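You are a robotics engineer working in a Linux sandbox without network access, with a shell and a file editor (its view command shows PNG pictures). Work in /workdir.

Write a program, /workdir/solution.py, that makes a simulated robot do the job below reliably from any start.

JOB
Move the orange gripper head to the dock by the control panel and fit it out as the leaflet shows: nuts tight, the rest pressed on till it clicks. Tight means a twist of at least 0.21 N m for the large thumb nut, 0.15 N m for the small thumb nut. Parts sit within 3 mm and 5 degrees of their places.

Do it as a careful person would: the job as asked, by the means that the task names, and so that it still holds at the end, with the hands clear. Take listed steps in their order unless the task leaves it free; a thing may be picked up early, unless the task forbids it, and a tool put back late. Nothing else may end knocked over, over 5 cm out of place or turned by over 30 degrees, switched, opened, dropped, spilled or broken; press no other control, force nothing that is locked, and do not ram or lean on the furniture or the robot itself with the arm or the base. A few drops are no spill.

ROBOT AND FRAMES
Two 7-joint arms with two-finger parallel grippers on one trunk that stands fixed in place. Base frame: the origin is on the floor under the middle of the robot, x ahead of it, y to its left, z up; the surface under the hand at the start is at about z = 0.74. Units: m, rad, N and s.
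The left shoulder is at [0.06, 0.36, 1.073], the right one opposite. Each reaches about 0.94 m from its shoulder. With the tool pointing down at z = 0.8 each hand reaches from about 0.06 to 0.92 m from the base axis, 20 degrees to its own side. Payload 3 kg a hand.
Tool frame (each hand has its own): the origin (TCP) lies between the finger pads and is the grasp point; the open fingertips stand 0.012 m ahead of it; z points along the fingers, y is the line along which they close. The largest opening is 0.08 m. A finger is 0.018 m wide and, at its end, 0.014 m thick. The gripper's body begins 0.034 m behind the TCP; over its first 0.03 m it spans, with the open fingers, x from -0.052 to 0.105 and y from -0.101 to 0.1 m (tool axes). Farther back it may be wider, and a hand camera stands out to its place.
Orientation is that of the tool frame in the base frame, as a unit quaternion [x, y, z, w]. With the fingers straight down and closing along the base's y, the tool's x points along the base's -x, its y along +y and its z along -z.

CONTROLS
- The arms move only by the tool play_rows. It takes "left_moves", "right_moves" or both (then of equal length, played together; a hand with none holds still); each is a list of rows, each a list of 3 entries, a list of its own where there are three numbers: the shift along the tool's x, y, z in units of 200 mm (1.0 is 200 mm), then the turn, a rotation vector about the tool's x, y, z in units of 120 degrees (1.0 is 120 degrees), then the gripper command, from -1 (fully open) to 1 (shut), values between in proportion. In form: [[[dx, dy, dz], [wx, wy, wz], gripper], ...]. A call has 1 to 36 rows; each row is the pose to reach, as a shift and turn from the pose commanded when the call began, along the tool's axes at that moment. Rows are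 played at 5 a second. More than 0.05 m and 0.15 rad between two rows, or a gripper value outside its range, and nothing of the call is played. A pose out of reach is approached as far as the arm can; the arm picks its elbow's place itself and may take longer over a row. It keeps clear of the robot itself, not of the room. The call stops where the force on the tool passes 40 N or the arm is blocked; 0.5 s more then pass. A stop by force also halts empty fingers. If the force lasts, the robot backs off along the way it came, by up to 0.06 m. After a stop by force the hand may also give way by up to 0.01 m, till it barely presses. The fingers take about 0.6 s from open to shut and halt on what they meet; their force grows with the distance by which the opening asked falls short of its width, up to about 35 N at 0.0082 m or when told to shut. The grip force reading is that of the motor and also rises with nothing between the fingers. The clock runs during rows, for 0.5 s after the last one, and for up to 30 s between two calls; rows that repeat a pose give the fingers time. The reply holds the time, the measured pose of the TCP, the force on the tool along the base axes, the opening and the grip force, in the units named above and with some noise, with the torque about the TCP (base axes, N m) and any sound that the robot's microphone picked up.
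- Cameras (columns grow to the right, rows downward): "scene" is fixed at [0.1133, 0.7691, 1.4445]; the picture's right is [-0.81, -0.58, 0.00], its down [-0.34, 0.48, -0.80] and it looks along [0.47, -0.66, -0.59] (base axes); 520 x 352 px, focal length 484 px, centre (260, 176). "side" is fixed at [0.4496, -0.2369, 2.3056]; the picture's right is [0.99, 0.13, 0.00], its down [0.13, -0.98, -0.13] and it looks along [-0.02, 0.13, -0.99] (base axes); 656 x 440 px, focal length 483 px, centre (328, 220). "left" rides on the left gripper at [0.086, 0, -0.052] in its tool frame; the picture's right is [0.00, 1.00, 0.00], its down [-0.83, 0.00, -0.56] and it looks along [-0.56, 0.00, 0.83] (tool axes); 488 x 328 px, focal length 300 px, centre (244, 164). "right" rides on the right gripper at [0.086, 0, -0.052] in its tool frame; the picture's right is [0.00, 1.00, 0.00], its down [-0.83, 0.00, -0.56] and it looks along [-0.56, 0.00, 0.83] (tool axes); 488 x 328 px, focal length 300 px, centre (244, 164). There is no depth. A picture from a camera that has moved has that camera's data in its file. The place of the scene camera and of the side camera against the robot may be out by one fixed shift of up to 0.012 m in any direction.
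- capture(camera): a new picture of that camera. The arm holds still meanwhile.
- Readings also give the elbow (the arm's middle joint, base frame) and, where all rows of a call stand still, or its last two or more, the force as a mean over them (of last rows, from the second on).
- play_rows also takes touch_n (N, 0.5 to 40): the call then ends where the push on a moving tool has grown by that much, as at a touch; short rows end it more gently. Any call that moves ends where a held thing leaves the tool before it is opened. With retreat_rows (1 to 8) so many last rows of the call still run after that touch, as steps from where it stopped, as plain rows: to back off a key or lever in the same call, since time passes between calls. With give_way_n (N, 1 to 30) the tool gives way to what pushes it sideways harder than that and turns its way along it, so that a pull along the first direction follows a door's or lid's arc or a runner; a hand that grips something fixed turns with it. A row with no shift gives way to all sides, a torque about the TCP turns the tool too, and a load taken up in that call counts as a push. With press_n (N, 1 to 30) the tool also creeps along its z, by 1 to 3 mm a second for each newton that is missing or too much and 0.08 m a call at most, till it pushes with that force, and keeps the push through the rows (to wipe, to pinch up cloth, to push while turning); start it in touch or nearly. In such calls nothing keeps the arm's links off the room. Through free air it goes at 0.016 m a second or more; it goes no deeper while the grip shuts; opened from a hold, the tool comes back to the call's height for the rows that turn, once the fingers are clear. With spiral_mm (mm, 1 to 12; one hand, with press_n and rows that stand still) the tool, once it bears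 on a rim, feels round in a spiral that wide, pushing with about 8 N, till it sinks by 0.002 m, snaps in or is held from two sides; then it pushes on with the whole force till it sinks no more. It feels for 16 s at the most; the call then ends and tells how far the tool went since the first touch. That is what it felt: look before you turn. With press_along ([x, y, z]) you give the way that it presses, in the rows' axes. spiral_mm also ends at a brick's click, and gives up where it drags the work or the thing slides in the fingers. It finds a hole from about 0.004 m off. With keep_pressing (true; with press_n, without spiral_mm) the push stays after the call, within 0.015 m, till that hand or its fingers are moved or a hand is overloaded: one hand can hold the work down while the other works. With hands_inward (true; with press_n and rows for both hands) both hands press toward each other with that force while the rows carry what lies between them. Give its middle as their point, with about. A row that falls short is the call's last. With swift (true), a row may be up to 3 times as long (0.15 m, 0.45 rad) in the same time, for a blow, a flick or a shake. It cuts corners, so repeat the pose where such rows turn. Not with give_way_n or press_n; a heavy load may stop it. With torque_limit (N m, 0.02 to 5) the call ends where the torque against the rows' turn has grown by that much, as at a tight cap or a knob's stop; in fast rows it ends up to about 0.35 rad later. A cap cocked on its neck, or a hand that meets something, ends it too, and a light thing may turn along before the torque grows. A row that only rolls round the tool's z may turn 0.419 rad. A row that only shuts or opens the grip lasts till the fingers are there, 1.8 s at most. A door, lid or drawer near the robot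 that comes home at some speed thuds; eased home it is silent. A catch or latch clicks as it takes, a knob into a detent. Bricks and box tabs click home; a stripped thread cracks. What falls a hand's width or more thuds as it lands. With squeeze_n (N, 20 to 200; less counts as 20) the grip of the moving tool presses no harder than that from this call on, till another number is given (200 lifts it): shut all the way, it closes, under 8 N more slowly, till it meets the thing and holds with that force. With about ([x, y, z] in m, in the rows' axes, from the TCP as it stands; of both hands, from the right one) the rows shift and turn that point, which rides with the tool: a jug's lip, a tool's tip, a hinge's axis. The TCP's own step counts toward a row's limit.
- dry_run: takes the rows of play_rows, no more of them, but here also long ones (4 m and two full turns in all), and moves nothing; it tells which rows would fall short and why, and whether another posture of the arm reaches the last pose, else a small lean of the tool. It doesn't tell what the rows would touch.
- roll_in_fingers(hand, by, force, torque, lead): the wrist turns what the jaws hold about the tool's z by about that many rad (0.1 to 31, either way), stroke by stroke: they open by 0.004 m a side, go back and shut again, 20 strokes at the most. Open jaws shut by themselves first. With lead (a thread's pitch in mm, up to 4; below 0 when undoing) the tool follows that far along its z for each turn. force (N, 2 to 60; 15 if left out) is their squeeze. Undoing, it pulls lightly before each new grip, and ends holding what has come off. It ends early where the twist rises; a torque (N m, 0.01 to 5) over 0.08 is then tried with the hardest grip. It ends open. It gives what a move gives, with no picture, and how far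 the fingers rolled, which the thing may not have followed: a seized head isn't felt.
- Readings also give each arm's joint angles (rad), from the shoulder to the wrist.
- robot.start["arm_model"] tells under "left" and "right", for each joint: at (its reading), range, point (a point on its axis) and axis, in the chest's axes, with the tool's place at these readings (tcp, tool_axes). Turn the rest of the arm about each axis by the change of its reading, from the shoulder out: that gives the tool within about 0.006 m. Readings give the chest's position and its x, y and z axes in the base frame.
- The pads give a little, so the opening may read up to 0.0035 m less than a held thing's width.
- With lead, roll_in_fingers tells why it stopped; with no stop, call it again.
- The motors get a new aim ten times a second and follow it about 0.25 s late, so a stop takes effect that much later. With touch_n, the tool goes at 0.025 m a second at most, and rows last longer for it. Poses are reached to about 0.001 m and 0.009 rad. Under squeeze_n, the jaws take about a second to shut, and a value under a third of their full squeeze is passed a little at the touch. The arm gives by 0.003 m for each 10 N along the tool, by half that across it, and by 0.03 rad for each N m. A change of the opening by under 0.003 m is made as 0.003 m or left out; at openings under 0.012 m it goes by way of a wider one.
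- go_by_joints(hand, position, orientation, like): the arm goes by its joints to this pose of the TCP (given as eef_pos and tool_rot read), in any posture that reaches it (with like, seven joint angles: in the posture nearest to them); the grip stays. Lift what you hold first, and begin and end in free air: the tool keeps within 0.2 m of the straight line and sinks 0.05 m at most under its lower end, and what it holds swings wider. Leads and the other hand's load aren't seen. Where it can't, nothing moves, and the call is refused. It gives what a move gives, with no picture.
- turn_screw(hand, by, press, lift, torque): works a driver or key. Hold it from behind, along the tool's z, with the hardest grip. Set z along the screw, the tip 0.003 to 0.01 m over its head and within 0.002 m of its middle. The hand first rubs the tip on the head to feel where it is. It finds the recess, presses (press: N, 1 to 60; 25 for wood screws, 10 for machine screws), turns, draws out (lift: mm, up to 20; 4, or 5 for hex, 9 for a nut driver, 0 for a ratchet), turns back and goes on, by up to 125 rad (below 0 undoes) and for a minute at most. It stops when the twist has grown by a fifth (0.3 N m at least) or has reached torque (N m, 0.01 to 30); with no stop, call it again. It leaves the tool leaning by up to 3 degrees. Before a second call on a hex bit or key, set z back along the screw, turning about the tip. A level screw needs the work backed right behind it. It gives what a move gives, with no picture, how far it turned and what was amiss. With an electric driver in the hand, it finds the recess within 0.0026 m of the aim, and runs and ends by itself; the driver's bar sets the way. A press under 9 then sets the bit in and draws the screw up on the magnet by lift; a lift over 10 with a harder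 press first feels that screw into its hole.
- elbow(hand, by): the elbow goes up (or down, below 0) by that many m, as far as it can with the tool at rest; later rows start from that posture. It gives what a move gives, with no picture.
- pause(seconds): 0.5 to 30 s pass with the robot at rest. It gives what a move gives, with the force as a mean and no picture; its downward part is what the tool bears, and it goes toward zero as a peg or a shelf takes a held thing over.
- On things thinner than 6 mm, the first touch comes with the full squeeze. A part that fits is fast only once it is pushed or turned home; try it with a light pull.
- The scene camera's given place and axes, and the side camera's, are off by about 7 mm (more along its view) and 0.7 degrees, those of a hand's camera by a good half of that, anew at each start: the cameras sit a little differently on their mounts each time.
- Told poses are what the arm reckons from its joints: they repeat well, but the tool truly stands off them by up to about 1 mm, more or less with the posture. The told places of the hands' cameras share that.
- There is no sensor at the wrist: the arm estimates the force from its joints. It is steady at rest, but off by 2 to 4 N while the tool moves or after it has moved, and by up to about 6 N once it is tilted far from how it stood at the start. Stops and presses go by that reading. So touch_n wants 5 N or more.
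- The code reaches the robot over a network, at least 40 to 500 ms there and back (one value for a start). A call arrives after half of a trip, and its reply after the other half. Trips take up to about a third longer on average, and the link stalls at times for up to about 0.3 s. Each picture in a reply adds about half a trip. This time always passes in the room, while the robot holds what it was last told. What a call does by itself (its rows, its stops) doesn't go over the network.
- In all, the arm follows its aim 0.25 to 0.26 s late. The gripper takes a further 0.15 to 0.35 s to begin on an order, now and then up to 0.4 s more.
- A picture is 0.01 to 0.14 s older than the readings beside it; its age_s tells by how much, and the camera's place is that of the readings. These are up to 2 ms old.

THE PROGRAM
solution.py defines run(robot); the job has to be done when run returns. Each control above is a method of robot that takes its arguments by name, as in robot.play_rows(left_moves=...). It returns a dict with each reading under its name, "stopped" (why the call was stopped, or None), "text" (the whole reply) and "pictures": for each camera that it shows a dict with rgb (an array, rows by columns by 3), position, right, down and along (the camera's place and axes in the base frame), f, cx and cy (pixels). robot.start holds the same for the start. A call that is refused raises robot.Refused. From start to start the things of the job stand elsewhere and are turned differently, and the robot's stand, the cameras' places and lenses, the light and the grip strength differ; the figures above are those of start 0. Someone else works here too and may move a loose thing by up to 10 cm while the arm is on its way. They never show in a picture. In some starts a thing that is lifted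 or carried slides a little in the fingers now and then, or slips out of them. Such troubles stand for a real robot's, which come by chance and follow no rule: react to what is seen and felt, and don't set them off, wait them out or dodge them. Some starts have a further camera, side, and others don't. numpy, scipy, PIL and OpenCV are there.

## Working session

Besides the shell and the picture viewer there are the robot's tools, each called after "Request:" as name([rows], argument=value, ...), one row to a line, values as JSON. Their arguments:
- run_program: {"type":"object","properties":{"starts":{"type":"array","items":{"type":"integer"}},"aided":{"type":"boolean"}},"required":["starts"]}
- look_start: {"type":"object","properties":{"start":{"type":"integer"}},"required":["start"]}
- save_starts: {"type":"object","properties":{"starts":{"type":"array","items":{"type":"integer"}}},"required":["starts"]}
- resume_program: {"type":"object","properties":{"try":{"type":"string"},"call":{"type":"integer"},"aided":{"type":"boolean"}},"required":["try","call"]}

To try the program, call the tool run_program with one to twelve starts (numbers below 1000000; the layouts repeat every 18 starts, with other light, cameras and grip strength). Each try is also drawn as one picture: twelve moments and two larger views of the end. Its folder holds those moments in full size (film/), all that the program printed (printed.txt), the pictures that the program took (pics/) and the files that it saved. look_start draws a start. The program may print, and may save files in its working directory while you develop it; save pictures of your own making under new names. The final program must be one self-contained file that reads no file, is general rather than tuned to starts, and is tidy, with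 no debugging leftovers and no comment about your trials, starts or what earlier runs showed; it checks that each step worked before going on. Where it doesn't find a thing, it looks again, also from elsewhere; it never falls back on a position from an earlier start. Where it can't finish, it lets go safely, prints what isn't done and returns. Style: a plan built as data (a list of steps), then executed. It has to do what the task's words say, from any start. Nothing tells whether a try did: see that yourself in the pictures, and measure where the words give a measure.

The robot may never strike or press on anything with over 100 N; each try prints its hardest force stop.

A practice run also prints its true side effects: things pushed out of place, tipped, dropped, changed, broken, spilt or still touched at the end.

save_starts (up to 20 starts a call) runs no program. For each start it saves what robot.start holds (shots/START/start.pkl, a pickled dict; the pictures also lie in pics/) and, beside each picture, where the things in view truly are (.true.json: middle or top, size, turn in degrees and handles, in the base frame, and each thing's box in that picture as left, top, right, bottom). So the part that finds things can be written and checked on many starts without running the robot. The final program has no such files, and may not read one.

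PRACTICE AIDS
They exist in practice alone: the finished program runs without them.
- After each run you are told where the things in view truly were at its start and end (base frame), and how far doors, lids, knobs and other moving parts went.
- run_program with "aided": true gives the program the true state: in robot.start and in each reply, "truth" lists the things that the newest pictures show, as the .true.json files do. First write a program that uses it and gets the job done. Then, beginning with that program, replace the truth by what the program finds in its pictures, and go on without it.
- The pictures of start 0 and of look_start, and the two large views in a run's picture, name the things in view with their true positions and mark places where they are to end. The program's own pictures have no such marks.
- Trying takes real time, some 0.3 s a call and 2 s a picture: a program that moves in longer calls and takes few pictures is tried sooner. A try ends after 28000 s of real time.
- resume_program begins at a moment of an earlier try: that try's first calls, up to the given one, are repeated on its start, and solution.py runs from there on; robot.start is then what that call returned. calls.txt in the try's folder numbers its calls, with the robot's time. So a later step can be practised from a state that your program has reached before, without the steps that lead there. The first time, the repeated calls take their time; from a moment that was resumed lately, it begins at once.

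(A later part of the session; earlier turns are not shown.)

```bash
cd /workdir && cat src/05_shapes.py && cat src/00_head.py
```

```text
# ---------------------------------------------------------------- shapes

# Colour weights that are high inside a thing and low beside it; ANY takes every change of colour.
ANY, DARK, YELLOW = (0, 0, 0), (-0.33, -0.33, -0.33), (-0.2, 1.15, -0.95)
BLUE, ORANGE = (-0.8, -0.2, 1.0), (0.8, -0.6, -0.2)


def millimetres(values):
    return np.array(values, float) / 1000


def block(x, y, z):
    """The corners of a box, from its ranges in mm."""
    return millimetres(list(itertools.product(x, y, z)))


def ring(radius, z, x=0, y=0, count=36):
    angles = np.linspace(0, 2 * math.pi, count, endpoint=False)
    return millimetres(np.column_stack([x + radius * np.cos(angles), y + radius * np.sin(angles),
                                        np.full(count, z)]))


def turned(*profile, x=0, y=0):
    """Points on a convex round piece, from pairs of radius and height in mm."""
    return np.vstack([ring(radius, z, x, y) for radius, z in profile])


def rounded(corners, radius):
    directions = np.array([d for d in itertools.product((-1, -0.4, 0, 0.4, 1), repeat=3) if max(map(abs, d)) == 1])
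    directions = directions / np.linalg.norm(directions, axis=1, keepdims=True)
    inner = corners - np.sign(corners - corners.mean(0)) * radius / 1000
    return (inner[:, None] + directions * radius / 1000).reshape(-1, 3)


def flat(z, *corners):
    return millimetres([(x, y, z) for x, y in corners])


@dataclass(eq=False)
class Edge:
    """A closed line to look for: a flat loop (anticlockwise as it is seen) or the outline of a convex piece."""
    points: np.ndarray
    tint: tuple
    solid: bool = False
    hidden_by: tuple = ()


@dataclass(eq=False)
class Kind:
    """A kind of part. Its frame lies in the middle of its foot, with z up.

    pieces are convex, each with a colour; the first is the one to recognise it and to grip it by.
    more_edges help to tell how it lies when it has fallen over.
    """
    name: str
    pieces: list
    colours: list
    edges: list
    width: float = 0.0
    grip_point: tuple = (0, 0, 0)
    symmetry: int = 24
    more_edges: tuple = ()

    @property
    def round(self):
        return self.symmetry > 2

    @cached_property
    def spins(self):
        """Turns about its axis that leave it looking the same."""
        return [level(0, 0, 0, 2 * math.pi * i / self.symmetry) for i in range(self.symmetry)]

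    @cached_property
    def points(self):
        return np.vstack(self.pieces)

    @cached_property
    def height(self):
        return self.points[:, 2].max()

    @cached_property
    def middles(self):
        return np.array([(piece.min(0) + piece.max(0)) / 2 for piece in self.pieces])

    @cached_property
    def centre(self):
        """The middle of what it is recognised by."""
        return self.middles[:1 if self.round else 2].mean(0)

    @cached_property
    def safe_tilt(self):
        """A tilt from which it falls back onto its foot."""
        return 0.7 * math.atan2(self.points[self.points[:, 2] == 0, 0].max(), 0.6 * self.height)


@dataclass(eq=False)
class Part:
    kind: Kind
    frame: np.ndarray
    score: float = 1.0

    @property
    def pieces(self):
        return [apply(self.frame, piece) for piece in self.kind.pieces]

    @property
    def middle(self):
        return apply(self.frame, (0, 0, self.kind.height / 2))

    @property
    def bottom(self):
        return apply(self.frame, self.kind.points)[:, 2].min()

    @property
    def upright(self):
        return self.frame[2, 2] > math.cos(0.12)

    @property
    def standing(self):
        """Whether it stands upright on the bench itself."""
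        return self.upright and abs(self.frame[2, 3] - TABLE) < 0.003

    @property
    def propped(self):
        """Whether it would topple if nothing held it up."""
        points = 1000 * (self.kind.points - self.kind.centre) @ self.frame[:3, :3].T
        feet = points[points[:, 2] < points[:, 2].min() + 3, :2].astype(np.float32)
        return cv2.pointPolygonTest(cv2.convexHull(feet), (0, 0), True) < -10

    @property
    def edges(self):
        return [*self.kind.edges, *(() if self.upright else self.kind.more_edges)]


def make_nut(name, diameter, height, foot, bore):
    body, collar = turned((diameter / 2, 4), (diameter / 2, height)), turned((foot / 2, 0), (foot / 2, 4))
    edges = [Edge(body, YELLOW, True, (collar,)), Edge(collar, YELLOW, True, (body,))]
    top, bottom = ring(bore / 2, height), ring(bore / 2, 0)[::-1]
    return Kind(name, [body, collar, top, bottom], ["yellow", "yellow", "dark", "dark"], edges,
                diameter / 1000, (0, 0, 0.019), more_edges=(Edge(top, DARK), Edge(bottom, DARK)))


def make_tip():
    body = turned((8, 0), (8, 32), (6.2, 34))
    return Kind("black finger tip", [body], ["black"], [Edge(body, DARK, True)], 0.016, (0, 0, 0.027))


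def make_coupling():
    sleeve, neck, cap = turned((9, 0), (9, 26)), turned((7.5, 26), (7.5, 34)), turned((7, 34), (7, 37.3))
    edges = [Edge(sleeve, BLUE, True, (neck, cap)), Edge(cap, BLUE, True, (sleeve,))]
    return Kind("blue air coupling", [sleeve, neck, cap], ["blue", "any", "blue"], edges, 0.018, (0, 0, 0.029))


def make_pusher():
    cap, foot = turned((16.2, 31), (16.2, 39), (15.2, 40)), turned((9, 0), (9, 16))
    spring = turned((7, 16), (7, 31))
    edges = [Edge(cap, YELLOW, True, (foot, spring)), Edge(foot, DARK, True, (cap, spring))]
    return Kind("yellow part pusher", [cap, foot, spring], ["yellow", "dark", "any"], edges, 0.032, (0, 0, 0.036))


def make_finger():
    top = flat(14, (-25, -39), (-9.5, -39), (-9.5, -11), (25, -11), (25, 11), (-9.5, 11), (-9.5, 39), (-25, 39))
    pins = tuple(turned((4, 14), (4, 28), x=-17, y=y) for y in (-30, 30))
    pieces = [block((-9.5, 25), (-11, 11), (0, 14)), block((-25, -9.5), (-39, 39), (0, 14)), *pins]
    holes = [(3, -2), (3.5, 14)]
    edges = [Edge(top, ANY, False, pins), *(Edge(ring(radius, 14, x), DARK, False, pins) for radius, x in holes)]
    more = [Edge(piece, ANY, True, tuple(other for other in pieces if other is not piece)) for piece in pieces]
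    more += [Edge(ring(radius, 0, x)[::-1], DARK) for radius, x in holes]
    return Kind("gripper finger", pieces, ["any"] * 4, edges, 0.022, (0.005, 0, 0.015), 1, tuple(more))


def make_head():
    body = rounded(block((-69, 69), (-28, 28), (0, 55)), 3)
    bar = block((-16, 16), (-84, 84), (0, 8))
    ends = tuple(block((69 * s, 108 * s), (-15, 15), (0, 30)) for s in (-1, 1))
    jaws = tuple(block((14.5 * s, 69 * s), (-11, 11), (55, 61)) for s in (-1, 1))
    studs = tuple(turned((3, 61), (3, 87), x=58 * s) for s in (-1, 1))
    pins = (turned((4.5, 55), (4.5, 68)), *(turned((2.5, 61), (2.5, 68), x=42 * s) for s in (-1, 1)))
    nipples = tuple(turned((3.5, 30), (3.5, 43), x=93 * s) for s in (-1, 1))
    edges = [Edge(body, ORANGE, True, (*jaws, *studs, *ends)),
             Edge(flat(8, (-16, -84), (16, -84), (16, 84), (-16, 84)), ANY, False, (body,))]
    edges += [Edge(ring(4.5, 8, y=68 * s), DARK, False, (body,)) for s in (-1, 1)]
    edges += [Edge(jaw, tuple(-w for w in ORANGE), True, (*studs, *pins)) for jaw in jaws]
    pieces = [body, bar, *ends, *jaws, *studs, *pins, *nipples]
    colours = ["orange"] + ["any"] * (len(pieces) - 3) + ["yellow"] * 2
    return Kind("orange gripper head", pieces, colours, edges, 0.056, (0, 0, 0.049), 2)


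def make_dock():
    """The dock's frame lies in the middle of its top."""
    marks = [flat(0, (-6, -17), (6, -17), (6, 17), (-6, 17)) + middle for middle in MARK_MIDDLES]
    tabs = [block((55 * s, 85 * s), (85 * t, 104 * t), (-20, -15)) for s in (-1, 1) for t in (-1, 1)]
    pieces = [block((-95, 95), (-85, 85), (-20, 0)), *tabs, *(turned((4, 0), (4, 21), x=x) for x in (-68, 68))]
    return Kind("dock", pieces + marks, ["any"] * len(pieces) + ["yellow"] * 4,
                [Edge(mark, (0.6, 0.5, -0.3)) for mark in marks])


def make_panel():
    """The control panel, whose screen leans back; its frame lies on the bench under the screen's middle."""
    screen = apply(pose((0, 0, 0.0885), (0, -0.89, 0)), flat(0, (-85, -130), (85, -130), (85, 130), (-85, 130)))
    pieces = [block((x, x + 5), (-131, 131), (0, min(158, 93 + 1.235 * x))) for x in range(-54, 75, 5)]
    return Kind("control panel", pieces, ["any"] * len(pieces), [Edge(screen, ANY)])


def make_tray():
    pieces = [block((-90, 90), (-62, 62), (0, 12)), block((-82, 82), (-82, 82), (0, 6)),
              *(turned((4, 12), (4, 22), x=x) for x in (-68, 68))]
    return Kind("tray", pieces, ["any"] * 4, [Edge(flat(12, (-90, -62), (90, -62), (90, 62), (-90, 62)), DARK)])


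MARK_MIDDLES = millimetres(list(itertools.product((-88, 88), (-67, 67), (0,))))
DOCK, HEAD, FINGER = make_dock(), make_head(), make_finger()
PUSHER, TIP, COUPLING = make_pusher(), make_tip(), make_coupling()
LARGE_NUT = make_nut("large thumb nut", 30, 20, 20, 8)
SMALL_NUT = make_nut("small thumb nut", 21, 18, 14, 6)
SMALL_KINDS = (LARGE_NUT, SMALL_NUT, FINGER, PUSHER, TIP, COUPLING)
# The rest of the station, in the dock's frame.
FIXTURES = [Part(make_panel(), level(0.215, -0.05, -0.02)), Part(make_tray(), level(-0.03, 0.31, -0.02))]


def finger_pieces(opening):
    """The robot's own two fingers, in the tool frame."""
    half = opening * 500
    pieces = []
    for s in (-1, 1):
        pieces.append(block((-9, 9), (half * s, (half + 14.5) * s), (-6, 12)))
        pieces.append(np.vstack([block((-9, 9), ((half + 8) * s, (half + 14.5) * s), (-6,)),
                                 block((-10, 10), ((half + 10) * s, (half + 27) * s), (-34, -24))]))
    return pieces

"""Mount the orange gripper head on the dock and fit it out as the leaflet shows.

Both hand cameras are first calibrated on the dock's yellow marks. Every part is
then found by colour, measured by fitting its edges, measured again in the fingers,
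and set in its place under force control. Lengths are in metres, angles in radians,
and a pose is a 4 x 4 matrix in the base frame.
"""
import itertools
import math
from contextlib import suppress
from dataclasses import dataclass, replace
from functools import cached_property

import cv2
import numpy as np
from scipy import ndimage
from scipy.optimize import least_squares
from scipy.spatial import ConvexHull
from scipy.spatial.transform import Rotation

TABLE = 0.74
DOCK_TOP = TABLE + 0.020


class Trouble(Exception):
    """An attempt at a step did not work out."""


# ---------------------------------------------------------------- geometry

def pose(position=(0, 0, 0), rotvec=(0, 0, 0)):
    result = np.eye(4)
    result[:3, :3] = Rotation.from_rotvec(np.array(rotvec, float)).as_matrix()
    result[:3, 3] = position
    return result


def level(x, y, z, yaw=0.0):
    return pose((x, y, z), (0, 0, yaw))


def raised(frame, height):
    return level(0, 0, height) @ frame


def at_height(frame, z):
    return raised(frame, z - frame[2, 3])


def apply(frame, points):
    return np.asarray(points) @ frame[:3, :3].T + frame[:3, 3]


def inverse(frame):
    return np.linalg.inv(frame)


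def rotvec_of(frame):
    return Rotation.from_matrix(frame[:3, :3]).as_rotvec()


def yaw_of(frame):
    return math.atan2(-frame[0, 1], frame[1, 1])


def tilt_of(frame):
    """The angle between the frame's z axis and the vertical, up or down."""
    return math.acos(min(1.0, abs(frame[2, 2])))


def wrap(angle, period=2 * math.pi):
    return (angle + period / 2) % period - period / 2


def length(vector):
    return float(np.linalg.norm(vector))


def apart(a, b):
    """The distance between two poses, seen from above."""
    return length(a[:2, 3] - b[:2, 3])


DOWN = pose(rotvec=(0, math.pi, 0))


def tool_at(x, y, z, yaw=0.0, lean=0.0):
    """The tool pointing down; at yaw 0 its camera is on the robot's side, and a lean raises the camera."""
    return level(x, y, z, yaw) @ DOWN @ pose(rotvec=(0, lean, 0))


def straightened(tool):
    return tool_at(*tool[:3, 3], yaw_of(tool))
```

```bash
cd /workdir && cat src/20_vision.py
```

```text
# ---------------------------------------------------------------- pictures

def disc(radius):
    return cv2.getStructuringElement(cv2.MORPH_ELLIPSE, (2 * radius + 1, 2 * radius + 1))


class Shot:
    """A hand camera's picture, with the pose of the tool that it was taken from."""

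    def __init__(self, picture, arm):
        self.arm, self.opening = arm, arm.opening
        self.rgb = np.asarray(picture["rgb"], np.float32)
        self.focal = picture["f"]
        self.centre = np.array([picture["cx"], picture["cy"]]) - 0.5
        axes = np.column_stack([picture["right"], picture["down"], picture["along"]])
        self.tool = pose(rotvec=Rotation.from_matrix(axes).as_rotvec()) @ inverse(CAMERA_ON_TOOL)
        self.tool[:3, 3] = arm.pose[:3, 3]
        self.ignored = np.zeros(self.rgb.shape[:2], np.uint8)

    @property
    def camera(self):
        return self.tool @ CAMERA_ON_TOOL @ self.arm.mount

    def project(self, points):
        camera = self.camera
        local = (np.asarray(points) - camera[:3, 3]) @ camera[:3, :3]
        return self.centre + self.focal * local[..., :2] / np.maximum(local[..., 2:], 1e-3)

    def rays(self, pixels):
        flat = (np.asarray(pixels, float) - self.centre) / self.focal
        return np.concatenate([flat, np.ones_like(flat[..., :1])], -1) @ self.camera[:3, :3].T

    def on_plane(self, pixels, z):
        rays, origin = self.rays(pixels), self.camera[:3, 3]
        return origin + rays * (z - origin[2]) / np.minimum(rays[..., 2:], -1e-3)

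    def hull(self, points):
        return cv2.convexHull(self.project(points).astype(np.float32))[:, 0]

    def outside(self, pixels, points, margin):
        """Which pixels lie clear of the convex piece that the points span."""
        hull = self.hull(points)
        return np.array([cv2.pointPolygonTest(hull, (float(u), float(v)), True) < -margin for u, v in pixels], bool)

    def shows(self, pixels, margin=4):
        """Which pixels lie inside the picture and clear of the robot's fingers."""
        size = np.array(self.rgb.shape[1::-1])
        return ((pixels > margin) & (pixels < size - 1 - margin)).all(-1) & (self.sample(self.blind, pixels) == 0)

    @staticmethod
    def sample(image, pixels, how=cv2.INTER_LINEAR):
        grid = np.asarray(pixels, np.float32).reshape(len(pixels), -1, 2)
        values = cv2.remap(image, grid[..., 0], grid[..., 1], how, borderMode=cv2.BORDER_REPLICATE)
        return values.reshape(np.shape(pixels)[:-1] + image.shape[2:])

    def paint(self, pieces, corner=0, shape=None):
        """A mask of the pieces, over the whole picture or a window of it."""
        mask = np.zeros(shape or self.rgb.shape[:2], np.uint8)
        for points in pieces:
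            corners = np.clip(self.hull(points) - corner, -20000, 20000)
            cv2.fillConvexPoly(mask, np.round(corners * 8).astype(np.int32), 1, shift=3)
        return mask

    @cached_property
    def blind(self):
        mask = self.paint([apply(self.tool, piece) for piece in finger_pieces(self.opening)])
        return cv2.dilate(mask, disc(3))

    @cached_property
    def raw_tones(self):
        """Redness, blueness and brightness, all logarithmic."""
        red, green, blue = np.moveaxis(cv2.GaussianBlur(self.rgb, (0, 0), 0.7) + 4, 2, 0)
        return np.log(np.dstack([red / green, blue / green, (red + green + blue) / 3]))

    @cached_property
    def bench_tones(self):
        """The bench's tones: those known for this camera, or else of the yellowest wide and dull area."""
        tones = cv2.blur(self.raw_tones, (5, 5))[::3, ::3].reshape(-1, 3)
        guess = self.arm.bench_tones
        if guess is None:
            dull = tones[(tones[:, 2] > 3.9) & (abs(tones[:, 0]) < 0.3) & (abs(tones[:, 1] + 0.15) < 0.45)]
            guess = np.median(dull[dull[:, 1] <= np.percentile(dull[:, 1], 30)], 0) if len(dull) else tones.mean(0)
        alike = (abs(tones - guess) < (0.06, 0.08, 0.6)).all(1)
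        return np.median(tones[alike], 0) if alike.mean() > 0.1 else guess

    @cached_property
    def balanced(self):
        """The picture scaled so that the bench is a middling grey."""
        red, blue, bright = self.bench_tones
        return self.rgb * np.exp(np.float32([-red, 0, -blue]) + 4.8 - bright)

    @cached_property
    def edginess(self):
        """High along sharp edges, and about zero on plain and on busy areas."""
        slopes = np.dstack(np.gradient(np.log(cv2.GaussianBlur(self.rgb, (0, 0), 0.8) + 10), axis=(0, 1)))
        edges = np.minimum(1, np.linalg.norm(slopes, axis=2) / 0.12) * ((self.blind | self.ignored) == 0)
        return cv2.GaussianBlur(edges, (0, 0), 1.5) - cv2.GaussianBlur(edges, (0, 0), 7)

    @cached_property
    def masks(self):
        """Colours, judged against the bench."""
        tones = self.raw_tones - self.bench_tones
        red, blue, bright = np.moveaxis(cv2.blur(tones, (3, 3)), 2, 0)
        bench = (abs(red) < 0.05) & (blue > -0.13) & (blue < 0.05) & (bright > -1.3) & (self.rgb.min(2) < 235)
        weight = (bench & (abs(bright) < 0.7)).astype(np.float32)
        light = cv2.GaussianBlur(weight * bright, (0, 0), 20) / (cv2.GaussianBlur(weight, (0, 0), 20) + 0.02)
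        red, blue, bright = np.moveaxis(tones, 2, 0)
        bright = bright - light
        bench &= (bright > -0.8) & (bright < 0.25)
        masks = {"bench": bench, "any": ~bench, "dark": bright < -0.6,
                 "yellow": (blue < -0.25) & (red > -0.2) & (red < 0.45) & (bright > -1.5),
                 "orange": (red > 0.5) & (bright > -1.2),
                 "blue": (blue > 0.42) & (red < -0.15) & (bright > -1.4),
                 "black": (bright < -0.9) & (abs(blue - 0.1) < 0.4)}
        return {name: (mask & (self.blind == 0)).astype(np.uint8) for name, mask in masks.items()}

    def discount(self, parts, colour):
        """Ignore the known parts that might pass for this colour, and count the dock's bare top as bench."""
        dock = parts[0]
        pieces = [pair for part in parts for pair in zip(part.pieces, part.kind.colours)]
        others = cv2.dilate(self.paint([piece for piece, _ in pieces[1:]]), disc(2))
        top = cv2.erode(self.paint([dock.pieces[0][1::2]]), disc(2)) > (others | self.blind)
        alike = [piece for piece, shade in pieces if colour != "yellow" or shade == colour]
        self.ignored = cv2.dilate(self.paint(alike), disc(2)) & ~top
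        if top.sum() > 300:
            bare = top & (abs(self.raw_tones - np.median(self.raw_tones[top], 0) + (0, 0, 0.2))
                          < (0.1, 0.12, 0.45)).all(2)
            for name, mask in self.masks.items():
                mask[bare] = name == "bench"
        for mask in self.masks.values():
            mask[self.ignored > 0] = 0

    def blobs(self, colour, least=25, known=0):
        """The patches of one colour outside the known mask, each as an array of pixels."""
        mask = cv2.morphologyEx(self.masks[colour] * (known == 0), cv2.MORPH_CLOSE, disc(1))
        _, labels, stats, _ = cv2.connectedComponentsWithStats(cv2.morphologyEx(mask, cv2.MORPH_OPEN, disc(1)))
        return [np.argwhere(labels == label)[:, ::-1].astype(float)
                for label in range(1, len(stats)) if stats[label, cv2.CC_STAT_AREA] >= least]


# ---------------------------------------------------------------- fitting edges

# The spread of a value that a fit is not to change.
FIXED = 1e-4


def edge_samples(shot, frame, edges, covers=()):
    """Visible points along the edges in the thing's frame, with their inward normals in the picture and tints."""
    samples = []
    for edge in edges:
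        corners = edge.points
        if edge.solid:
            pixels = shot.project(apply(frame, corners)).astype(np.float32)
            corners = corners[cv2.convexHull(pixels, clockwise=True, returnPoints=False)[:, 0]]
        elif cv2.contourArea(shot.project(apply(frame, corners)).astype(np.float32), oriented=True) > 0:
            continue
        corners = np.vstack([corners, corners[:1]])
        pixels = shot.project(apply(frame, corners))
        run = np.r_[0, np.cumsum(np.linalg.norm(np.diff(pixels, axis=0), axis=1))]
        stops = np.linspace(0, run[-1], int(np.clip(run[-1] / 3, 16, 110)), endpoint=False)
        points, before, after = (np.column_stack([np.interp(stops + shift, run, c, period=run[-1]) for c in corners.T])
                                 for shift in (0, -1.5, 1.5))
        pixels = shot.project(apply(frame, points))
        along = shot.project(apply(frame, after)) - shot.project(apply(frame, before))
        along /= np.linalg.norm(along, axis=1, keepdims=True) + 1e-9
        keep = shot.shows(pixels)
        for piece in [apply(frame, piece) for piece in edge.hidden_by] + list(covers):
            keep &= shot.outside(pixels, piece, 1.5)
        samples.append(np.hstack([points, along[:, ::-1] * (1, -1), np.tile(edge.tint, (len(points), 1))])[keep])
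    return np.vstack(samples + [np.zeros((0, 8))])


def seek_edges(shot, frame, samples, reach):
    """The strongest edge within reach pixels across each sample, and whether there is one."""
    pixels, normals, tints = shot.project(apply(frame, samples[:, :3])), samples[:, 3:5], samples[:, 5:]
    offsets = np.arange(-reach - 1, reach + 1.01, 0.25)
    across = pixels[:, None] + offsets[:, None] * normals[:, None]
    sideways = (normals[:, ::-1] * (1, -1))[:, None]
    profile = sum(shot.sample(shot.balanced, across + k * sideways, cv2.INTER_CUBIC) for k in (-1, 0, 1)) / 3
    change, offsets = profile[:, 6:] - profile[:, :-6], offsets[3:-3]
    strength = np.where(tints.any(1)[:, None], (change * tints[:, None]).sum(2), np.linalg.norm(change, axis=2) / 2)
    padded = np.pad(strength, ((0, 0), (1, 1)), constant_values=np.inf)
    peaks = (strength >= padded[:, :-2]) & (strength >= padded[:, 2:])
    best = np.clip(np.argmax(peaks * strength * np.exp(-0.5 * (offsets / reach) ** 2), 1), 1, len(offsets) - 2)
    rows = np.arange(len(best))
    left, middle, right = (strength[rows, best + k] for k in (-1, 0, 1))
    offset = offsets[best] + 0.25 * np.clip((left - right) / (2 * (left - 2 * middle + right) - 1e-6), -1, 1)
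    return pixels + offset[:, None] * normals, peaks[rows, best] & (middle > 7)


def fit_edges(shots, edges, place, spread, reaches, covers=()):
    """Find the parameters for which place(parameters, shot) lays the edges onto those in the pictures.

    They start at zero and are expected within their spread. Also gives the share of
    the visible edges that was found where it should be.
    """
    spread = np.asarray(spread, float)
    scaled, share = np.zeros(len(spread)), 0.0
    for reach in reaches:
        seen, total = [], 0
        for shot in shots:
            frame = place(scaled * spread, shot)
            samples = edge_samples(shot, frame, edges, covers)
            total += len(samples)
            if len(samples):
                pixels, found = seek_edges(shot, frame, samples, reach)
                seen.append((shot, samples[found], pixels[found]))
        if sum(len(samples) for _, samples, _ in seen) < 8:
            return scaled * spread, 0.0
        scale = max(0.5, reach / 4)

        def misses(values):
            return np.concatenate([((shot.project(apply(frame, samples[:, :3])) - pixels) * samples[:, 3:5]).sum(1)
                                   for shot, samples, pixels in seen for frame in [place(values * spread, shot)]])

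        def cost(values):
            miss = misses(values) / scale
            return np.r_[0.5 * np.sign(miss) * np.sqrt(np.log1p(miss ** 2)), values]

        scaled = least_squares(cost, scaled, max_nfev=12, ftol=1e-4, diff_step=None).x
        share = np.sum(abs(misses(scaled)) < 1.2) / total
    return scaled * spread, float(share)


def nudged(frame, change, pivot=(0, 0, 0)):
    """The frame shifted and turned (about a pivot of its own) along the base's axes."""
    middle = apply(frame, pivot)
    return pose(middle + change[:3], change[3:6]) @ pose(-middle) @ frame


def fit_pose(shots, edges, guess, shift, turn, reaches=(6, 3, 2), covers=()):
    """A thing's pose from its edges; shift and turn tell how far off the guess may be on each base axis."""
    pivot = edges[0].points.mean(0)
    spread = np.r_[np.broadcast_to(shift, 3), np.broadcast_to(turn, 3)]
    change, share = fit_edges(shots, edges, lambda values, _: nudged(guess, values, pivot), spread, reaches, covers)
    return nudged(guess, change, pivot), share
```

```bash
cd /workdir && cat src/50_job.py
```

```text
# ---------------------------------------------------------------- the job

HOVER = 0.09
DOCK_SEARCH = [(0.58, 0.05), (0.7, 0.2), (0.45, 0.2), (0.45, -0.1), (0.7, -0.15), (0.55, 0.45), (0.55, -0.4)]
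# Yaw from the arm's bearing, lean, distance, and aim to the side.
CALIBRATION_VIEWS = [(0, 0.6, 0.3, 0), (0, 0.6, 0.3, 0.11), (1.2, 0.3, 0.3, 0), (1.2, 0, 0.34, 0), (0, 0, 0.32, 0),
                     (-1.2, 0, 0.34, 0), (-1.2, 0.45, 0.3, 0)]
# Aim ahead of the dock, distance and lean; then the aims to the side for each arm.
SURVEY_ROWS = [(-0.1, 0.38, 0.5), (0.18, 0.42, 0.15)]
SURVEY_COLUMNS = {"left": (0.08, 0.36), "right": (-0.2, -0.47)}
TRIES, MOVES = 10, 16


class Job:
    def __init__(self, robot):
        self.arms = [Arm(robot, "left"), Arm(robot, "right")]
        self.bench = Bench()
        self.chooser = Chooser(self.bench, self.arms)

    # ------------------------------------------------------------ moving about

    def fly(self, arm, goal, opening=None):
        """Take the hand to goal over everything on the bench, the other hand making room first."""
        for other in self.arms:
            if other is not arm or (arm.contorted and not arm.load):
                self.park(other)
        self.route(arm, goal, opening or arm.asked_opening)

    def park(self, arm):
        if apart(arm.pose, arm.home) > 0.02:
            self.route(arm, arm.home, arm.asked_opening)
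        if arm.contorted or apart(arm.pose, arm.home) > 0.02:
            note("unwind", joints=np.array(arm.joints))  #dev
            arm.unwind()

    def route(self, arm, goal, opening):
        """Go up as far as needed, across with the tool straight unless it is high, and down."""
        cloud = np.vstack([self.bench.known(), self.bench.unknown()])
        boxes = np.vstack([hand_boxes(max(opening, arm.opening))] + ([load_box(arm.load)] if arm.load else []))
        for z in [*np.arange(TABLE, TRAVEL_Z, 0.01), TRAVEL_Z]:
            first, last = (at_height(tool, max(z, tool[2, 3])) for tool in (arm.pose, goal))
            across = [arm.within_reach(straightened(tool)) if tool[2, 3] < TRAVEL_Z + 0.001 and tilt_of(tool) > 0.2
                      else tool for tool in (first, last)] + [last]
            way = (tool for a, b in zip([first] + across, across) for tool in arm.path(a, b, 0.015))
            if all(lowest(tool, boxes) > 0.02 and clearance(tool, boxes, near_hand(tool, cloud)).min() > 0.015
                   for tool in way):
                break
        up = arm.path(arm.pose, first, 0.02) + [first] if first[2, 3] > arm.pose[2, 3] + 0.001 else []
        down = [last] * 2 + arm.path(last, goal, 0.02) if last[2, 3] > goal[2, 3] + 0.001 else []
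        across = [b for a, b in zip([first] + across, across) if b is not a]
        stops = [(tool, arm.asked_opening) for tool in up] + [(tool, opening) for tool in across + down]
        if not arm.follow(stops, 0.025 if arm.load else 0.04):
            raise Trouble("the hand was stopped on its way")
        arm.raise_elbow()

    def approach(self, arm, tool, above, opening=None):
        """Fly to a pose above the one that the tool is to take; remember it if the arm does not get there."""
        self.fly(arm, above, opening)
        if not arm.is_at(above, 0.02):
            self.bench.bumps.append(tool)
            raise Trouble("the hand cannot get there")

    def view(self, arm, tool):
        self.fly(arm, tool, FULL_OPENING)
        return arm.look()

    # ------------------------------------------------------------ looking about

    def nearest_arm(self, point):
        return min(self.arms, key=lambda arm: abs(length(np.asarray(point)[:2] - arm.shoulder[:2]) - 0.45))

    def get_bearings(self):
        """Find the dock, calibrate both cameras on it and find the parts."""
        shots, dock = [], None
        for spot in DOCK_SEARCH:
            arm = self.nearest_arm(spot)
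            shots.append(self.view(arm, arm.aimed_at((*spot, TABLE), 0.42, 0, 0.3)))
            dock = find_dock(shots)
            if dock is not None:
                break
        else:
            raise Trouble("the dock was not found")
        for arm in self.arms:
            shots, dock = self.calibrate(arm, dock)
            shots += self.survey(arm, dock)
            self.bench.fixed = self.bench.fixed or [Part(DOCK, dock), *find_fixtures(shots, dock)]
            self.bench.take_in(shots)

    def calibrate(self, arm, dock):
        for farther in (0, 0.03):
            shots = []
            for yaw, lean, distance, side in CALIBRATION_VIEWS:
                yaw += arm.bearing(dock)
                aim = apply(level(*dock[:3, 3], yaw), (0, side, 0))
                shots.append(self.view(arm, arm.aimed_at(aim, distance + farther, yaw, lean)))
            frame, share = calibrate(arm, shots, dock)
            note("calibrated", arm=arm.name, mount=arm.mount, dock=frame, share=share)  #dev
            if share > 0.6:
                arm.bench_tones = np.median([shot.bench_tones for shot in shots], 0)
                note("tones", arm=arm.name, tones=arm.bench_tones)  #dev
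                return shots, frame
        raise Trouble(f"the {arm.name} camera could not be calibrated")

    def survey(self, arm, middle):
        """Pictures of this arm's half of the bench."""
        x, y = middle[:2, 3]
        return [self.view(arm, arm.aimed_at((x + ahead, y + side, TABLE), distance, 0, lean))
                for i, side in enumerate(SURVEY_COLUMNS[arm.name])
                for ahead, distance, lean in SURVEY_ROWS[::-1 if i % 2 else 1]]

    def views_round(self, point):
        """Wide pictures of a place, from two sides and from above."""
        arm = self.nearest_arm(point)
        return [self.view(arm, arm.aimed_at((*point[:2], TABLE), 0.38, arm.bearing(pose(point)) + yaw, lean))
                for yaw, lean in ((0.9, 0.1), (-0.9, 0.1), (0, 0.45))]

    def close_views(self, point):
        """Pictures of a place from all round, each from as near as there is room."""
        arm, room = self.nearest_arm(point), Room(self.bench)
        shots = []
        for wrist in (-2.25, -0.75, 0.75, 2.25):
            yaw = arm.bearing(pose(point)) + wrist - arm.side * math.pi / 4
            tools = [arm.aimed_at(point, distance, yaw + turn, lean) for distance in (0.19, 0.24, 0.3, 0.38)
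                     for lean in (0, 0.3) for turn in (0, -0.35, 0.35)]
            costs = [room.cost(arm, raised(tool, -0.015), FULL_OPENING, point) + 0.04 * i
                     for i, tool in enumerate(tools)]
            if min(costs) < RISKY:
                shots.append(self.view(arm, tools[np.argmin(costs)]))
        return shots

    def wide_views(self, near):
        """Sets of pictures that range ever farther from a point."""
        yield self.views_round(near)
        for shift in ((0, 0), (0.06, 0.12), (-0.05, -0.12)):
            for arm in sorted(self.arms, key=lambda arm: arm is not self.nearest_arm(near)):
                yield self.survey(arm, level(*shift, 0) @ self.bench.fixed[0].frame)

    def discounted(self, shots, kind):
        for shot in shots:
            self.bench.carve(shot)
            shot.discount(self.bench.fixed + self.bench.loose, kind.colours[0])
        return shots

    def examine(self, kind, point):
        """Look closely for a part that may lie in any way near a point; tells whether it was found."""
        if kind is HEAD:
            self.bench.take_in(self.views_round(point))
            return bool(Bench.of_kind(HEAD, self.bench.loose))
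        part = identify(self.discounted(self.close_views(point), kind), kind, point)
        note("examined", kind=kind.name, near=point, seen=part and part.frame, up=part and part.frame[2, 2], score=part and part.score, state=self)  #dev
        aside = part and length(part.middle - point) > 0.05 and not (part.standing and part.score > 0.75)
        if aside or part and part.score < 0.6:
            again = identify(self.discounted(self.close_views(part.middle), kind), kind, part.middle)
            note("again", kind=kind.name, seen=again and again.frame, up=again and again.frame[2, 2], score=again and again.score)  #dev
            part = again and max(part, again, key=lambda fit: fit.score)
        if part is None or part.score < 0.5:
            return False
        self.bench.loose.append(part)
        return True

    def locate(self, kind, near):
        """Find a missing part: close to where it should be, or else wherever wider views hint at it."""
        tried = [np.r_[near[:2], TABLE + 0.015]]
        if self.examine(kind, tried[0]):
            return
        for shots in self.wide_views(near):
            for spot in hints(self.discounted(shots, kind), kind)[:5]:
                if min(length(spot - other) for other in tried) > 0.04:
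                    tried.append(spot)
                    if self.examine(kind, spot):
                        return
        raise Trouble(f"no {kind.name} was found")

    def loose_parts(self, kind):
        """The parts of this kind on the bench, after looking for all that have gone astray."""
        while self.bench.astray:
            part = self.bench.astray.pop()
            if self.bench.lacks(part.kind):
                self.locate(part.kind, part.middle)
        if not Bench.of_kind(kind, self.bench.loose):
            self.locate(kind, self.bench.fixed[0].middle)
        return Bench.of_kind(kind, self.bench.loose)

    @staticmethod
    def refit(shots, part, shift, turn, covers=()):
        """The part where its edges are in the pictures, with the share of them found as its score."""
        return Part(part.kind, *fit_pose(shots, part.edges, part.frame, shift, turn, (8, 4, 2, 2), covers))

    def above(self, part):
        """The fixed pieces that may hide some of the part."""
        return [piece for other in self.bench.fixed if other is not part
                for piece in other.pieces if piece[:, 2].mean() > part.middle[2] - 0.002]

    def track(self, shot, part, shift):
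        """The resting part, shifted and turned along the bench to where the picture has it."""
        tilt = 0.02 if part.kind is HEAD else FIXED
        yaw = FIXED if part.kind.round and tilt_of(part.frame) < 0.12 else 0.05
        eye = shot.camera[:3, 3]
        before = [piece for other in self.bench.loose if length(other.middle - eye) < length(part.middle - eye)
                  for piece in other.pieces]
        return self.refit([shot], part, (shift, shift, tilt / 10), (tilt, tilt, yaw), before)

    # ------------------------------------------------------------ taking up and putting down

    def lose(self, part, why):
        """Give the part up for lost, to be looked for afresh."""
        self.bench.forget(part)
        self.bench.astray.append(part)
        raise Trouble(f"the {part.kind.name} {why}")

    def spot(self, shot, part):
        """The loose part as this picture shows it, known by its colours or else by its edges."""
        self.bench.take_in([shot])
        seen = [other for other in Bench.of_kind(part.kind, self.bench.loose)
                if other is not part and apart(other.frame, part.frame) < 0.012]
        note("hover", kind=part.kind.name, was=part.frame, seen=[(p.frame, p.score) for p in seen])  #dev
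        part = seen[0] if seen else part
        found = self.track(shot, part, 0.004)
        note("tracked", kind=part.kind.name, seen=found.frame, share=found.score)  #dev
        if found.score < 0.45 and not seen:
            self.lose(part, "is not where it was")
        self.bench.forget(part)
        self.bench.loose.append(found)
        return found

    def grasp_pose(self, arm, part, hold):
        cost, tool = Room(self.bench, part).easiest(arm, part, hold, GRIP_PLAY)
        if cost == math.inf:
            raise Trouble(f"there is no room to grip the {part.kind.name}")
        return tool

    def pick(self, move):
        """Look at the part from above, straddle it, look again, grip it and check the grip."""
        arm, part, kind = move.arm, move.part, move.part.kind
        back, opening = level(0, 0, -HOVER), min(FULL_OPENING, span(kind, move.hold) + GRIP_PLAY)

        def back_off(why):
            self.bench.bumps.append(tool)
            arm.grip(opening)
            arm.move(tool @ back, 0.02)
            self.lose(part, why)

        tool = self.grasp_pose(arm, part, move.hold)
        self.approach(arm, tool, tool @ back, opening)
        part = self.spot(arm.look(), part)
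        tool = self.grasp_pose(arm, part, move.hold)
        if not arm.is_at(tool @ back, 0.02):
            self.approach(arm, tool, tool @ back)
        arm.move(tool @ back)
        arm.move(tool, 0.005, touch_n=7)
        if not arm.is_at(tool, 0.003):
            back_off("could not be got at")
        close = self.track(arm.look(), part, 0.003)
        note("close", kind=kind.name, was=part.frame, seen=close.frame, share=close.score)  #dev
        if close.score < 0.4 or length(close.middle - part.middle) > 0.008:
            back_off("is not between the fingers")
        if not arm.settle(close.frame @ inverse(part.frame) @ tool):
            back_off("could not be got at")
        held = inverse(arm.pose) @ close.frame
        held[1, 3] -= apply(held, kind.middles[0])[1]
        arm.grip(SHUT)
        note("gripped", kind=kind.name, held=held, opening=arm.opening)  #dev
        if arm.opening < 0.008 or (is_square(kind, move.hold) and abs(arm.opening + 0.001 - kind.width) > 0.003):
            back_off("was not gripped well")
        self.bench.forget(part)
        arm.load, arm.load_width = Part(kind, held), arm.opening

    @staticmethod
    def let_go(arm, play, rise):
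        part, width = arm.carried, span(arm.load.kind, arm.load.frame)
        arm.load = None
        arm.grip(min(FULL_OPENING, width + play))
        arm.move(arm.pose @ level(0, 0, -rise), 0.02)
        return part

    def measure_load(self, arm, shot):
        """Bring the load's place in the fingers up to date, as it may have slid down; tells whether it was seen."""
        load = arm.carried
        turn = (0.01, 0.01, FIXED) if load.kind.round else (0.03, 0.03, 0.02)
        fits = [self.refit([shot], Part(load.kind, raised(load.frame, -slide)), (0.0007, 0.0007, 0.003), turn)
                for slide in (0, 0.004, 0.008)]
        seen = max(fits, key=lambda fit: fit.score - 10 * length(fit.middle - load.middle))
        note("in hand", kind=load.kind.name, change=seen.middle - load.middle, share=seen.score, held=arm.load.frame, seen=seen.frame)  #dev
        if not arm.holding:
            raise Trouble(f"the {load.kind.name} has left the fingers")
        if seen.score > 0.4:
            arm.load = Part(load.kind, inverse(arm.pose) @ seen.frame)
        return seen.score > 0.4

    def bring_over(self, arm, target, height):
        """Carry the load over the target, so high that the camera sees it; gives the spin chosen for it."""
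        room = Room(self.bench)
        cost, tool = room.easiest(arm, target, arm.load.frame, RELEASE_PLAY)
        if cost == math.inf:
            raise Trouble(f"there is no room to put the {target.kind.name} down")
        over = raised(tool, height)
        while screened(over, apply(over, arm.load.frame[:3, 3]), room.known):
            over = raised(over, 0.01)
        self.approach(arm, tool, over)
        return inverse(target.frame) @ tool @ arm.load.frame

    def put_down(self, arm, target):
        """Set the load on the bench; unless it then stands as planned, it has to be looked at."""
        spin = self.bring_over(arm, target, 0.045)
        seen = self.measure_load(arm, arm.look())
        tool = target.frame @ spin @ inverse(arm.load.frame)
        arm.move(raised(tool, 0.04))
        for touch in (6, 10):
            if not arm.is_at(tool, 0.004):
                arm.move(raised(tool, -0.0005), 0.005, touch_n=touch)
        note("put", kind=target.kind.name, tool=tool, at=arm.pose, joints=np.array(arm.joints))  #dev
        sure = seen and arm.holding and target.standing and tilt_of(tool) < 0.75 and arm.is_at(tool, 0.002)
        part = self.let_go(arm, GRIP_PLAY, 0.07)
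        if sure:
            self.bench.loose.append(Part(part.kind, level(*part.middle[:2], TABLE, yaw_of(target.frame))))
        else:
            self.bench.astray.append(part)

    # ------------------------------------------------------------ fitting parts

    def fit_on(self, arm, step, seat):
        """Bring the load onto its seat, make it fast, let go and check it."""
        lead_in = step.lead_in / 1000
        spin = self.bring_over(arm, seat, lead_in + 0.008)
        shot = arm.look()
        if not self.measure_load(arm, shot):
            raise Trouble(f"the {step.kind.name} does not sit in the fingers as it should")
        if seat.base.kind is not DOCK:
            turn = (0.002, 0.002, 0.03 if seat.base.kind is FINGER else 0.005)
            covers = self.above(seat.base) + arm.carried.pieces
            base = self.refit([shot], seat.base, (0.001, 0.001, 0.0003), turn, covers)
            note("base", kind=base.kind.name, was=seat.base.frame, seen=base.frame, share=base.score)  #dev
            if base.score > 0.5:
                seat = replace(seat, base=base)
        tool = seat.frame @ spin @ inverse(arm.load.frame)
        if not arm.settle(raised(tool, lead_in + 0.003)):
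            self.bench.bumps.append(tool)
            raise Trouble(f"the {step.kind.name} cannot be held over its seat")
        arm.heard = ""
        arm.move(raised(tool, -0.001), 0.004, touch_n=7)
        note("lowered", kind=step.kind.name, tool=tool, at=arm.pose, seat=seat.frame)  #dev
        getattr(self, step.means)(arm, seat.frame[2, 3], *step.settings)
        self.let_go(arm, RELEASE_PLAY, 0.1 if step.kind is HEAD else 0.06)
        self.check_seated(arm, Part(step.kind, seat.frame))

    def seen_in_place(self, shots, part):
        """The part as the pictures show it, if they show it where it should be, or else None."""
        turn = (0.005, 0.005, FIXED if part.kind.round else 0.04)
        seen = self.refit(shots, part, (0.002, 0.002, 0.0005), turn, self.above(part))
        note("seated", kind=part.kind.name, was=part.frame, seen=seen.frame, share=seen.score)  #dev
        return seen if seen.score > 0.35 and length(seen.middle - part.middle) < 0.004 else None

    def check_seated(self, arm, part):
        """See the part on its seat, from above or else from all round, and count it as fixed."""
        seen = self.seen_in_place([arm.look()], part) or self.seen_in_place(self.close_views(part.middle), part)
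        if seen is None:
            self.lose(part, "is not seen on its seat")
        frame = level(*seen.frame[:2, 3], part.frame[2, 3], yaw_of(seen.frame))
        self.bench.fixed.append(part if part.kind.round else Part(part.kind, frame))

    def sink(self, arm, z, force):
        """Feel for the hole unless the load is down at z already, and check that it gets there."""
        if arm.holding and arm.carried.frame[2, 3] > z + 0.001:
            arm.feel_in(force)
            note("pressed", z=z, at=arm.carried.frame, heard=arm.heard)  #dev
        if arm.carried.frame[2, 3] > z + 0.002:
            self.measure_load(arm, arm.look())
        if arm.carried.frame[2, 3] > z + 0.002 or not arm.holding:
            raise Trouble(f"the {arm.load.kind.name} does not go on")

    def lay_on(self, arm, z):
        self.sink(arm, z, 12)

    def press_on(self, arm, z):
        """Feel for the pin, press the load right home and check that it has clicked."""
        for force in (26, 30):
            if arm.holding:
                arm.feel_in(force)
                note("pressed", z=z, at=arm.carried.frame, heard=arm.heard)  #dev
            if arm.holding:
                arm.press(30)
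                note("pressed", z=z, at=arm.carried.frame, heard=arm.heard)  #dev
            if arm.holding and "snap" in arm.heard and arm.carried.frame[2, 3] < z + 0.002:
                return
        raise Trouble(f"the {arm.load.kind.name} did not click")

    def screw_on(self, arm, z, thread):
        """Set the nut on its thread, run it down in light strokes and tighten it."""
        self.sink(arm, z + thread.length, 8)
        width = arm.load.kind.width
        wide = width + 0.009
        seated = tool_at(*arm.carried.middle[:2], z + arm.load.kind.grip_point[2], yaw_of(arm.pose))
        low, high = Room(self.bench).sweep(arm, seated, wide)
        note("sweep", low=low, high=high)  #dev
        if high - low < 0.3:
            raise Trouble("there is no room to turn the nut")
        arm.grip(wide)
        arm.move(raised(seated, thread.length) @ level(0, 0, 0, high))
        rise = thread.pitch * (high - low) / (2 * math.pi)
        turns = np.linspace(0, low - high, math.ceil((high - low) / 0.41) + 1)
        stroke = [(level(0, 0, 0, turn), wide) for turn in (*turns, turns[-1])]
        stroke += [(level(0, 0, rise * (1 - turn / turns[-1]), turn), width - 0.0045) for turn in turns[::-1]]
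        for _ in range(int((thread.length - 0.0005) / rise)):
            if arm.rows(stroke)["stopped"]:
                break
        note("stroked", at=arm.pose, seated=seated)  #dev
        begin, proofs = seated @ level(0, 0, 0, low), 0
        for count in range(math.ceil(thread.length / rise)):
            arm.grip(wide)
            arm.move(begin)
            if proofs or arm.roll(high - low, thread) or count * (high - low) > 5:
                note("rolled", count=count, at=arm.pose)  #dev
                arm.grip(wide)
                arm.move(begin)
                proofs += self.tighten(arm, high - low) > thread.torque
            if proofs == 2:
                return
        arm.grip(wide)
        raise Trouble("the nut does not get tight")

    @staticmethod
    def tighten(arm, sweep):
        """Turn on in small steps with the hardest grip, till the fingers slide; gives the twist reached."""
        def twists(count, step, opening):
            return [arm.rows([(level(0, 0, 0, step), opening)])[arm.name + "_torque"][2] for _ in range(count)]

        idle = twists(6, 0.03, arm.asked_opening)
        arm.grip(SHUT)
        readings = twists(min(12, int((sweep - 0.18) / 0.045)), 0.045, SHUT)
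        note("twists", idle=np.array(idle), readings=np.array(readings))  #dev
        return np.convolve(readings, np.ones(4) / 4, "valid").max() - np.mean(idle[3:])

    # ------------------------------------------------------------ carrying out the plan

    def clear_dock(self):
        """Move parts away that would be hard to get at later."""
        for kind in SMALL_KINDS:
            for part in self.loose_parts(kind):
                move = (part in self.bench.loose and self.chooser.hemmed_in(part)
                        and self.chooser.way_round([part], RISKY))
                if move:
                    note("relay", kind=move.part.kind.name, arm=move.arm.name, cost=move.cost, to=move.target.frame, state=self)  #dev
                    self.pick(move)
                    self.put_down(move.arm, move.target)

    def choose(self, kind, seats):
        """The next move towards the seats; a risky one only if a closer look shows no better way."""
        move = self.chooser.next_move(self.loose_parts(kind), seats, RISKY)
        if move is None:
            note("doubt", kind=kind.name)  #dev
            self.bench.take_in(self.views_round(self.loose_parts(kind)[0].middle))
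            parts = self.loose_parts(kind)
            move = self.chooser.next_move(parts, seats, RISKY) or self.chooser.next_move(parts, seats, math.inf)
        if move is None:
            raise Trouble(f"the {kind.name} is out of reach")
        return move

    def carry_out(self, step):
        for _ in range(MOVES):
            seats = [seat for seat in step.seats_on(self.bench.fixed) if not self.bench.filled(seat)]
            if not seats:
                return
            move = self.choose(step.kind, seats)
            note("move" if move.target in seats else "relay", kind=move.part.kind.name, arm=move.arm.name, cost=move.cost, at=move.part.frame, to=move.target.frame, state=self)  #dev
            self.pick(move)
            if move.target in seats:
                self.fit_on(move.arm, step, move.target)
            else:
                self.put_down(move.arm, move.target)
        raise Trouble(f"the {step.kind.name} cannot be brought to its seat")

    def free_hands(self):
        """After trouble, put down what is still held and note what has been dropped."""
        for arm in self.arms:
            if arm.load and arm.holding:
                arm.move(raised(arm.pose, 0.035), 0.01)
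            if arm.load and arm.holding:
                if arm.contorted:
                    self.park(arm)
                held = [Move(0, arm, arm.carried, arm.load.frame)]
                move = self.chooser.relay(held) or self.chooser.righting(held) or self.chooser.rescue(held)
                if move is None:
                    raise Trouble(f"there is no place for the {arm.load.kind.name}")
                self.put_down(arm, move.target)
            elif arm.load:
                self.bench.astray.append(arm.carried)
                arm.load = None
                arm.move(raised(arm.pose, 0.035), 0.01)

    def persist(self, action, *arguments):
        """Try an action till it works; whatever went wrong, the hands are freed first."""
        for _ in range(TRIES):
            try:
                self.free_hands()
                return action(*arguments)
            except Exception as error:
                note("trouble", what=str(error) if isinstance(error, Trouble) else __import__("traceback").format_exc())  #dev
                last = error
        raise Trouble(last)

    def inspect(self):
        """Look the finished head over from well above it, and tell of any part that has not stayed on."""
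        shots = self.views_round(self.bench.fixed[0].middle)
        for part in self.bench.fixed:
            if part.kind in SMALL_KINDS and not any(self.seen_in_place([shot], part) for shot in shots):
                print(f"Not done: a {part.kind.name} is no longer seen on its seat.")

    def give_up(self):
        """Put down what is held and take the hands away."""
        with suppress(Trouble):
            self.persist(self.free_hands)
        for arm in self.arms:
            with suppress(Trouble):
                self.park(arm)


def run(robot):
    robot = dev_begin(robot)  #dev
    job = Job(robot)
    steps = list(PLAN)
    try:
        if not dev_resume(job):  #dev
            job.persist(job.get_bearings)  #dedent
            job.persist(job.clear_dock)  #dedent
        while steps:
            job.persist(job.carry_out, steps[0])
            steps.pop(0)
        job.persist(job.inspect)
    except Trouble as trouble:
        print(f"Stopped: {trouble}. Not done: {', '.join(step.kind.name for step in steps) or 'the last look'}.")
        job.give_up()
    note("end")  #dev
```

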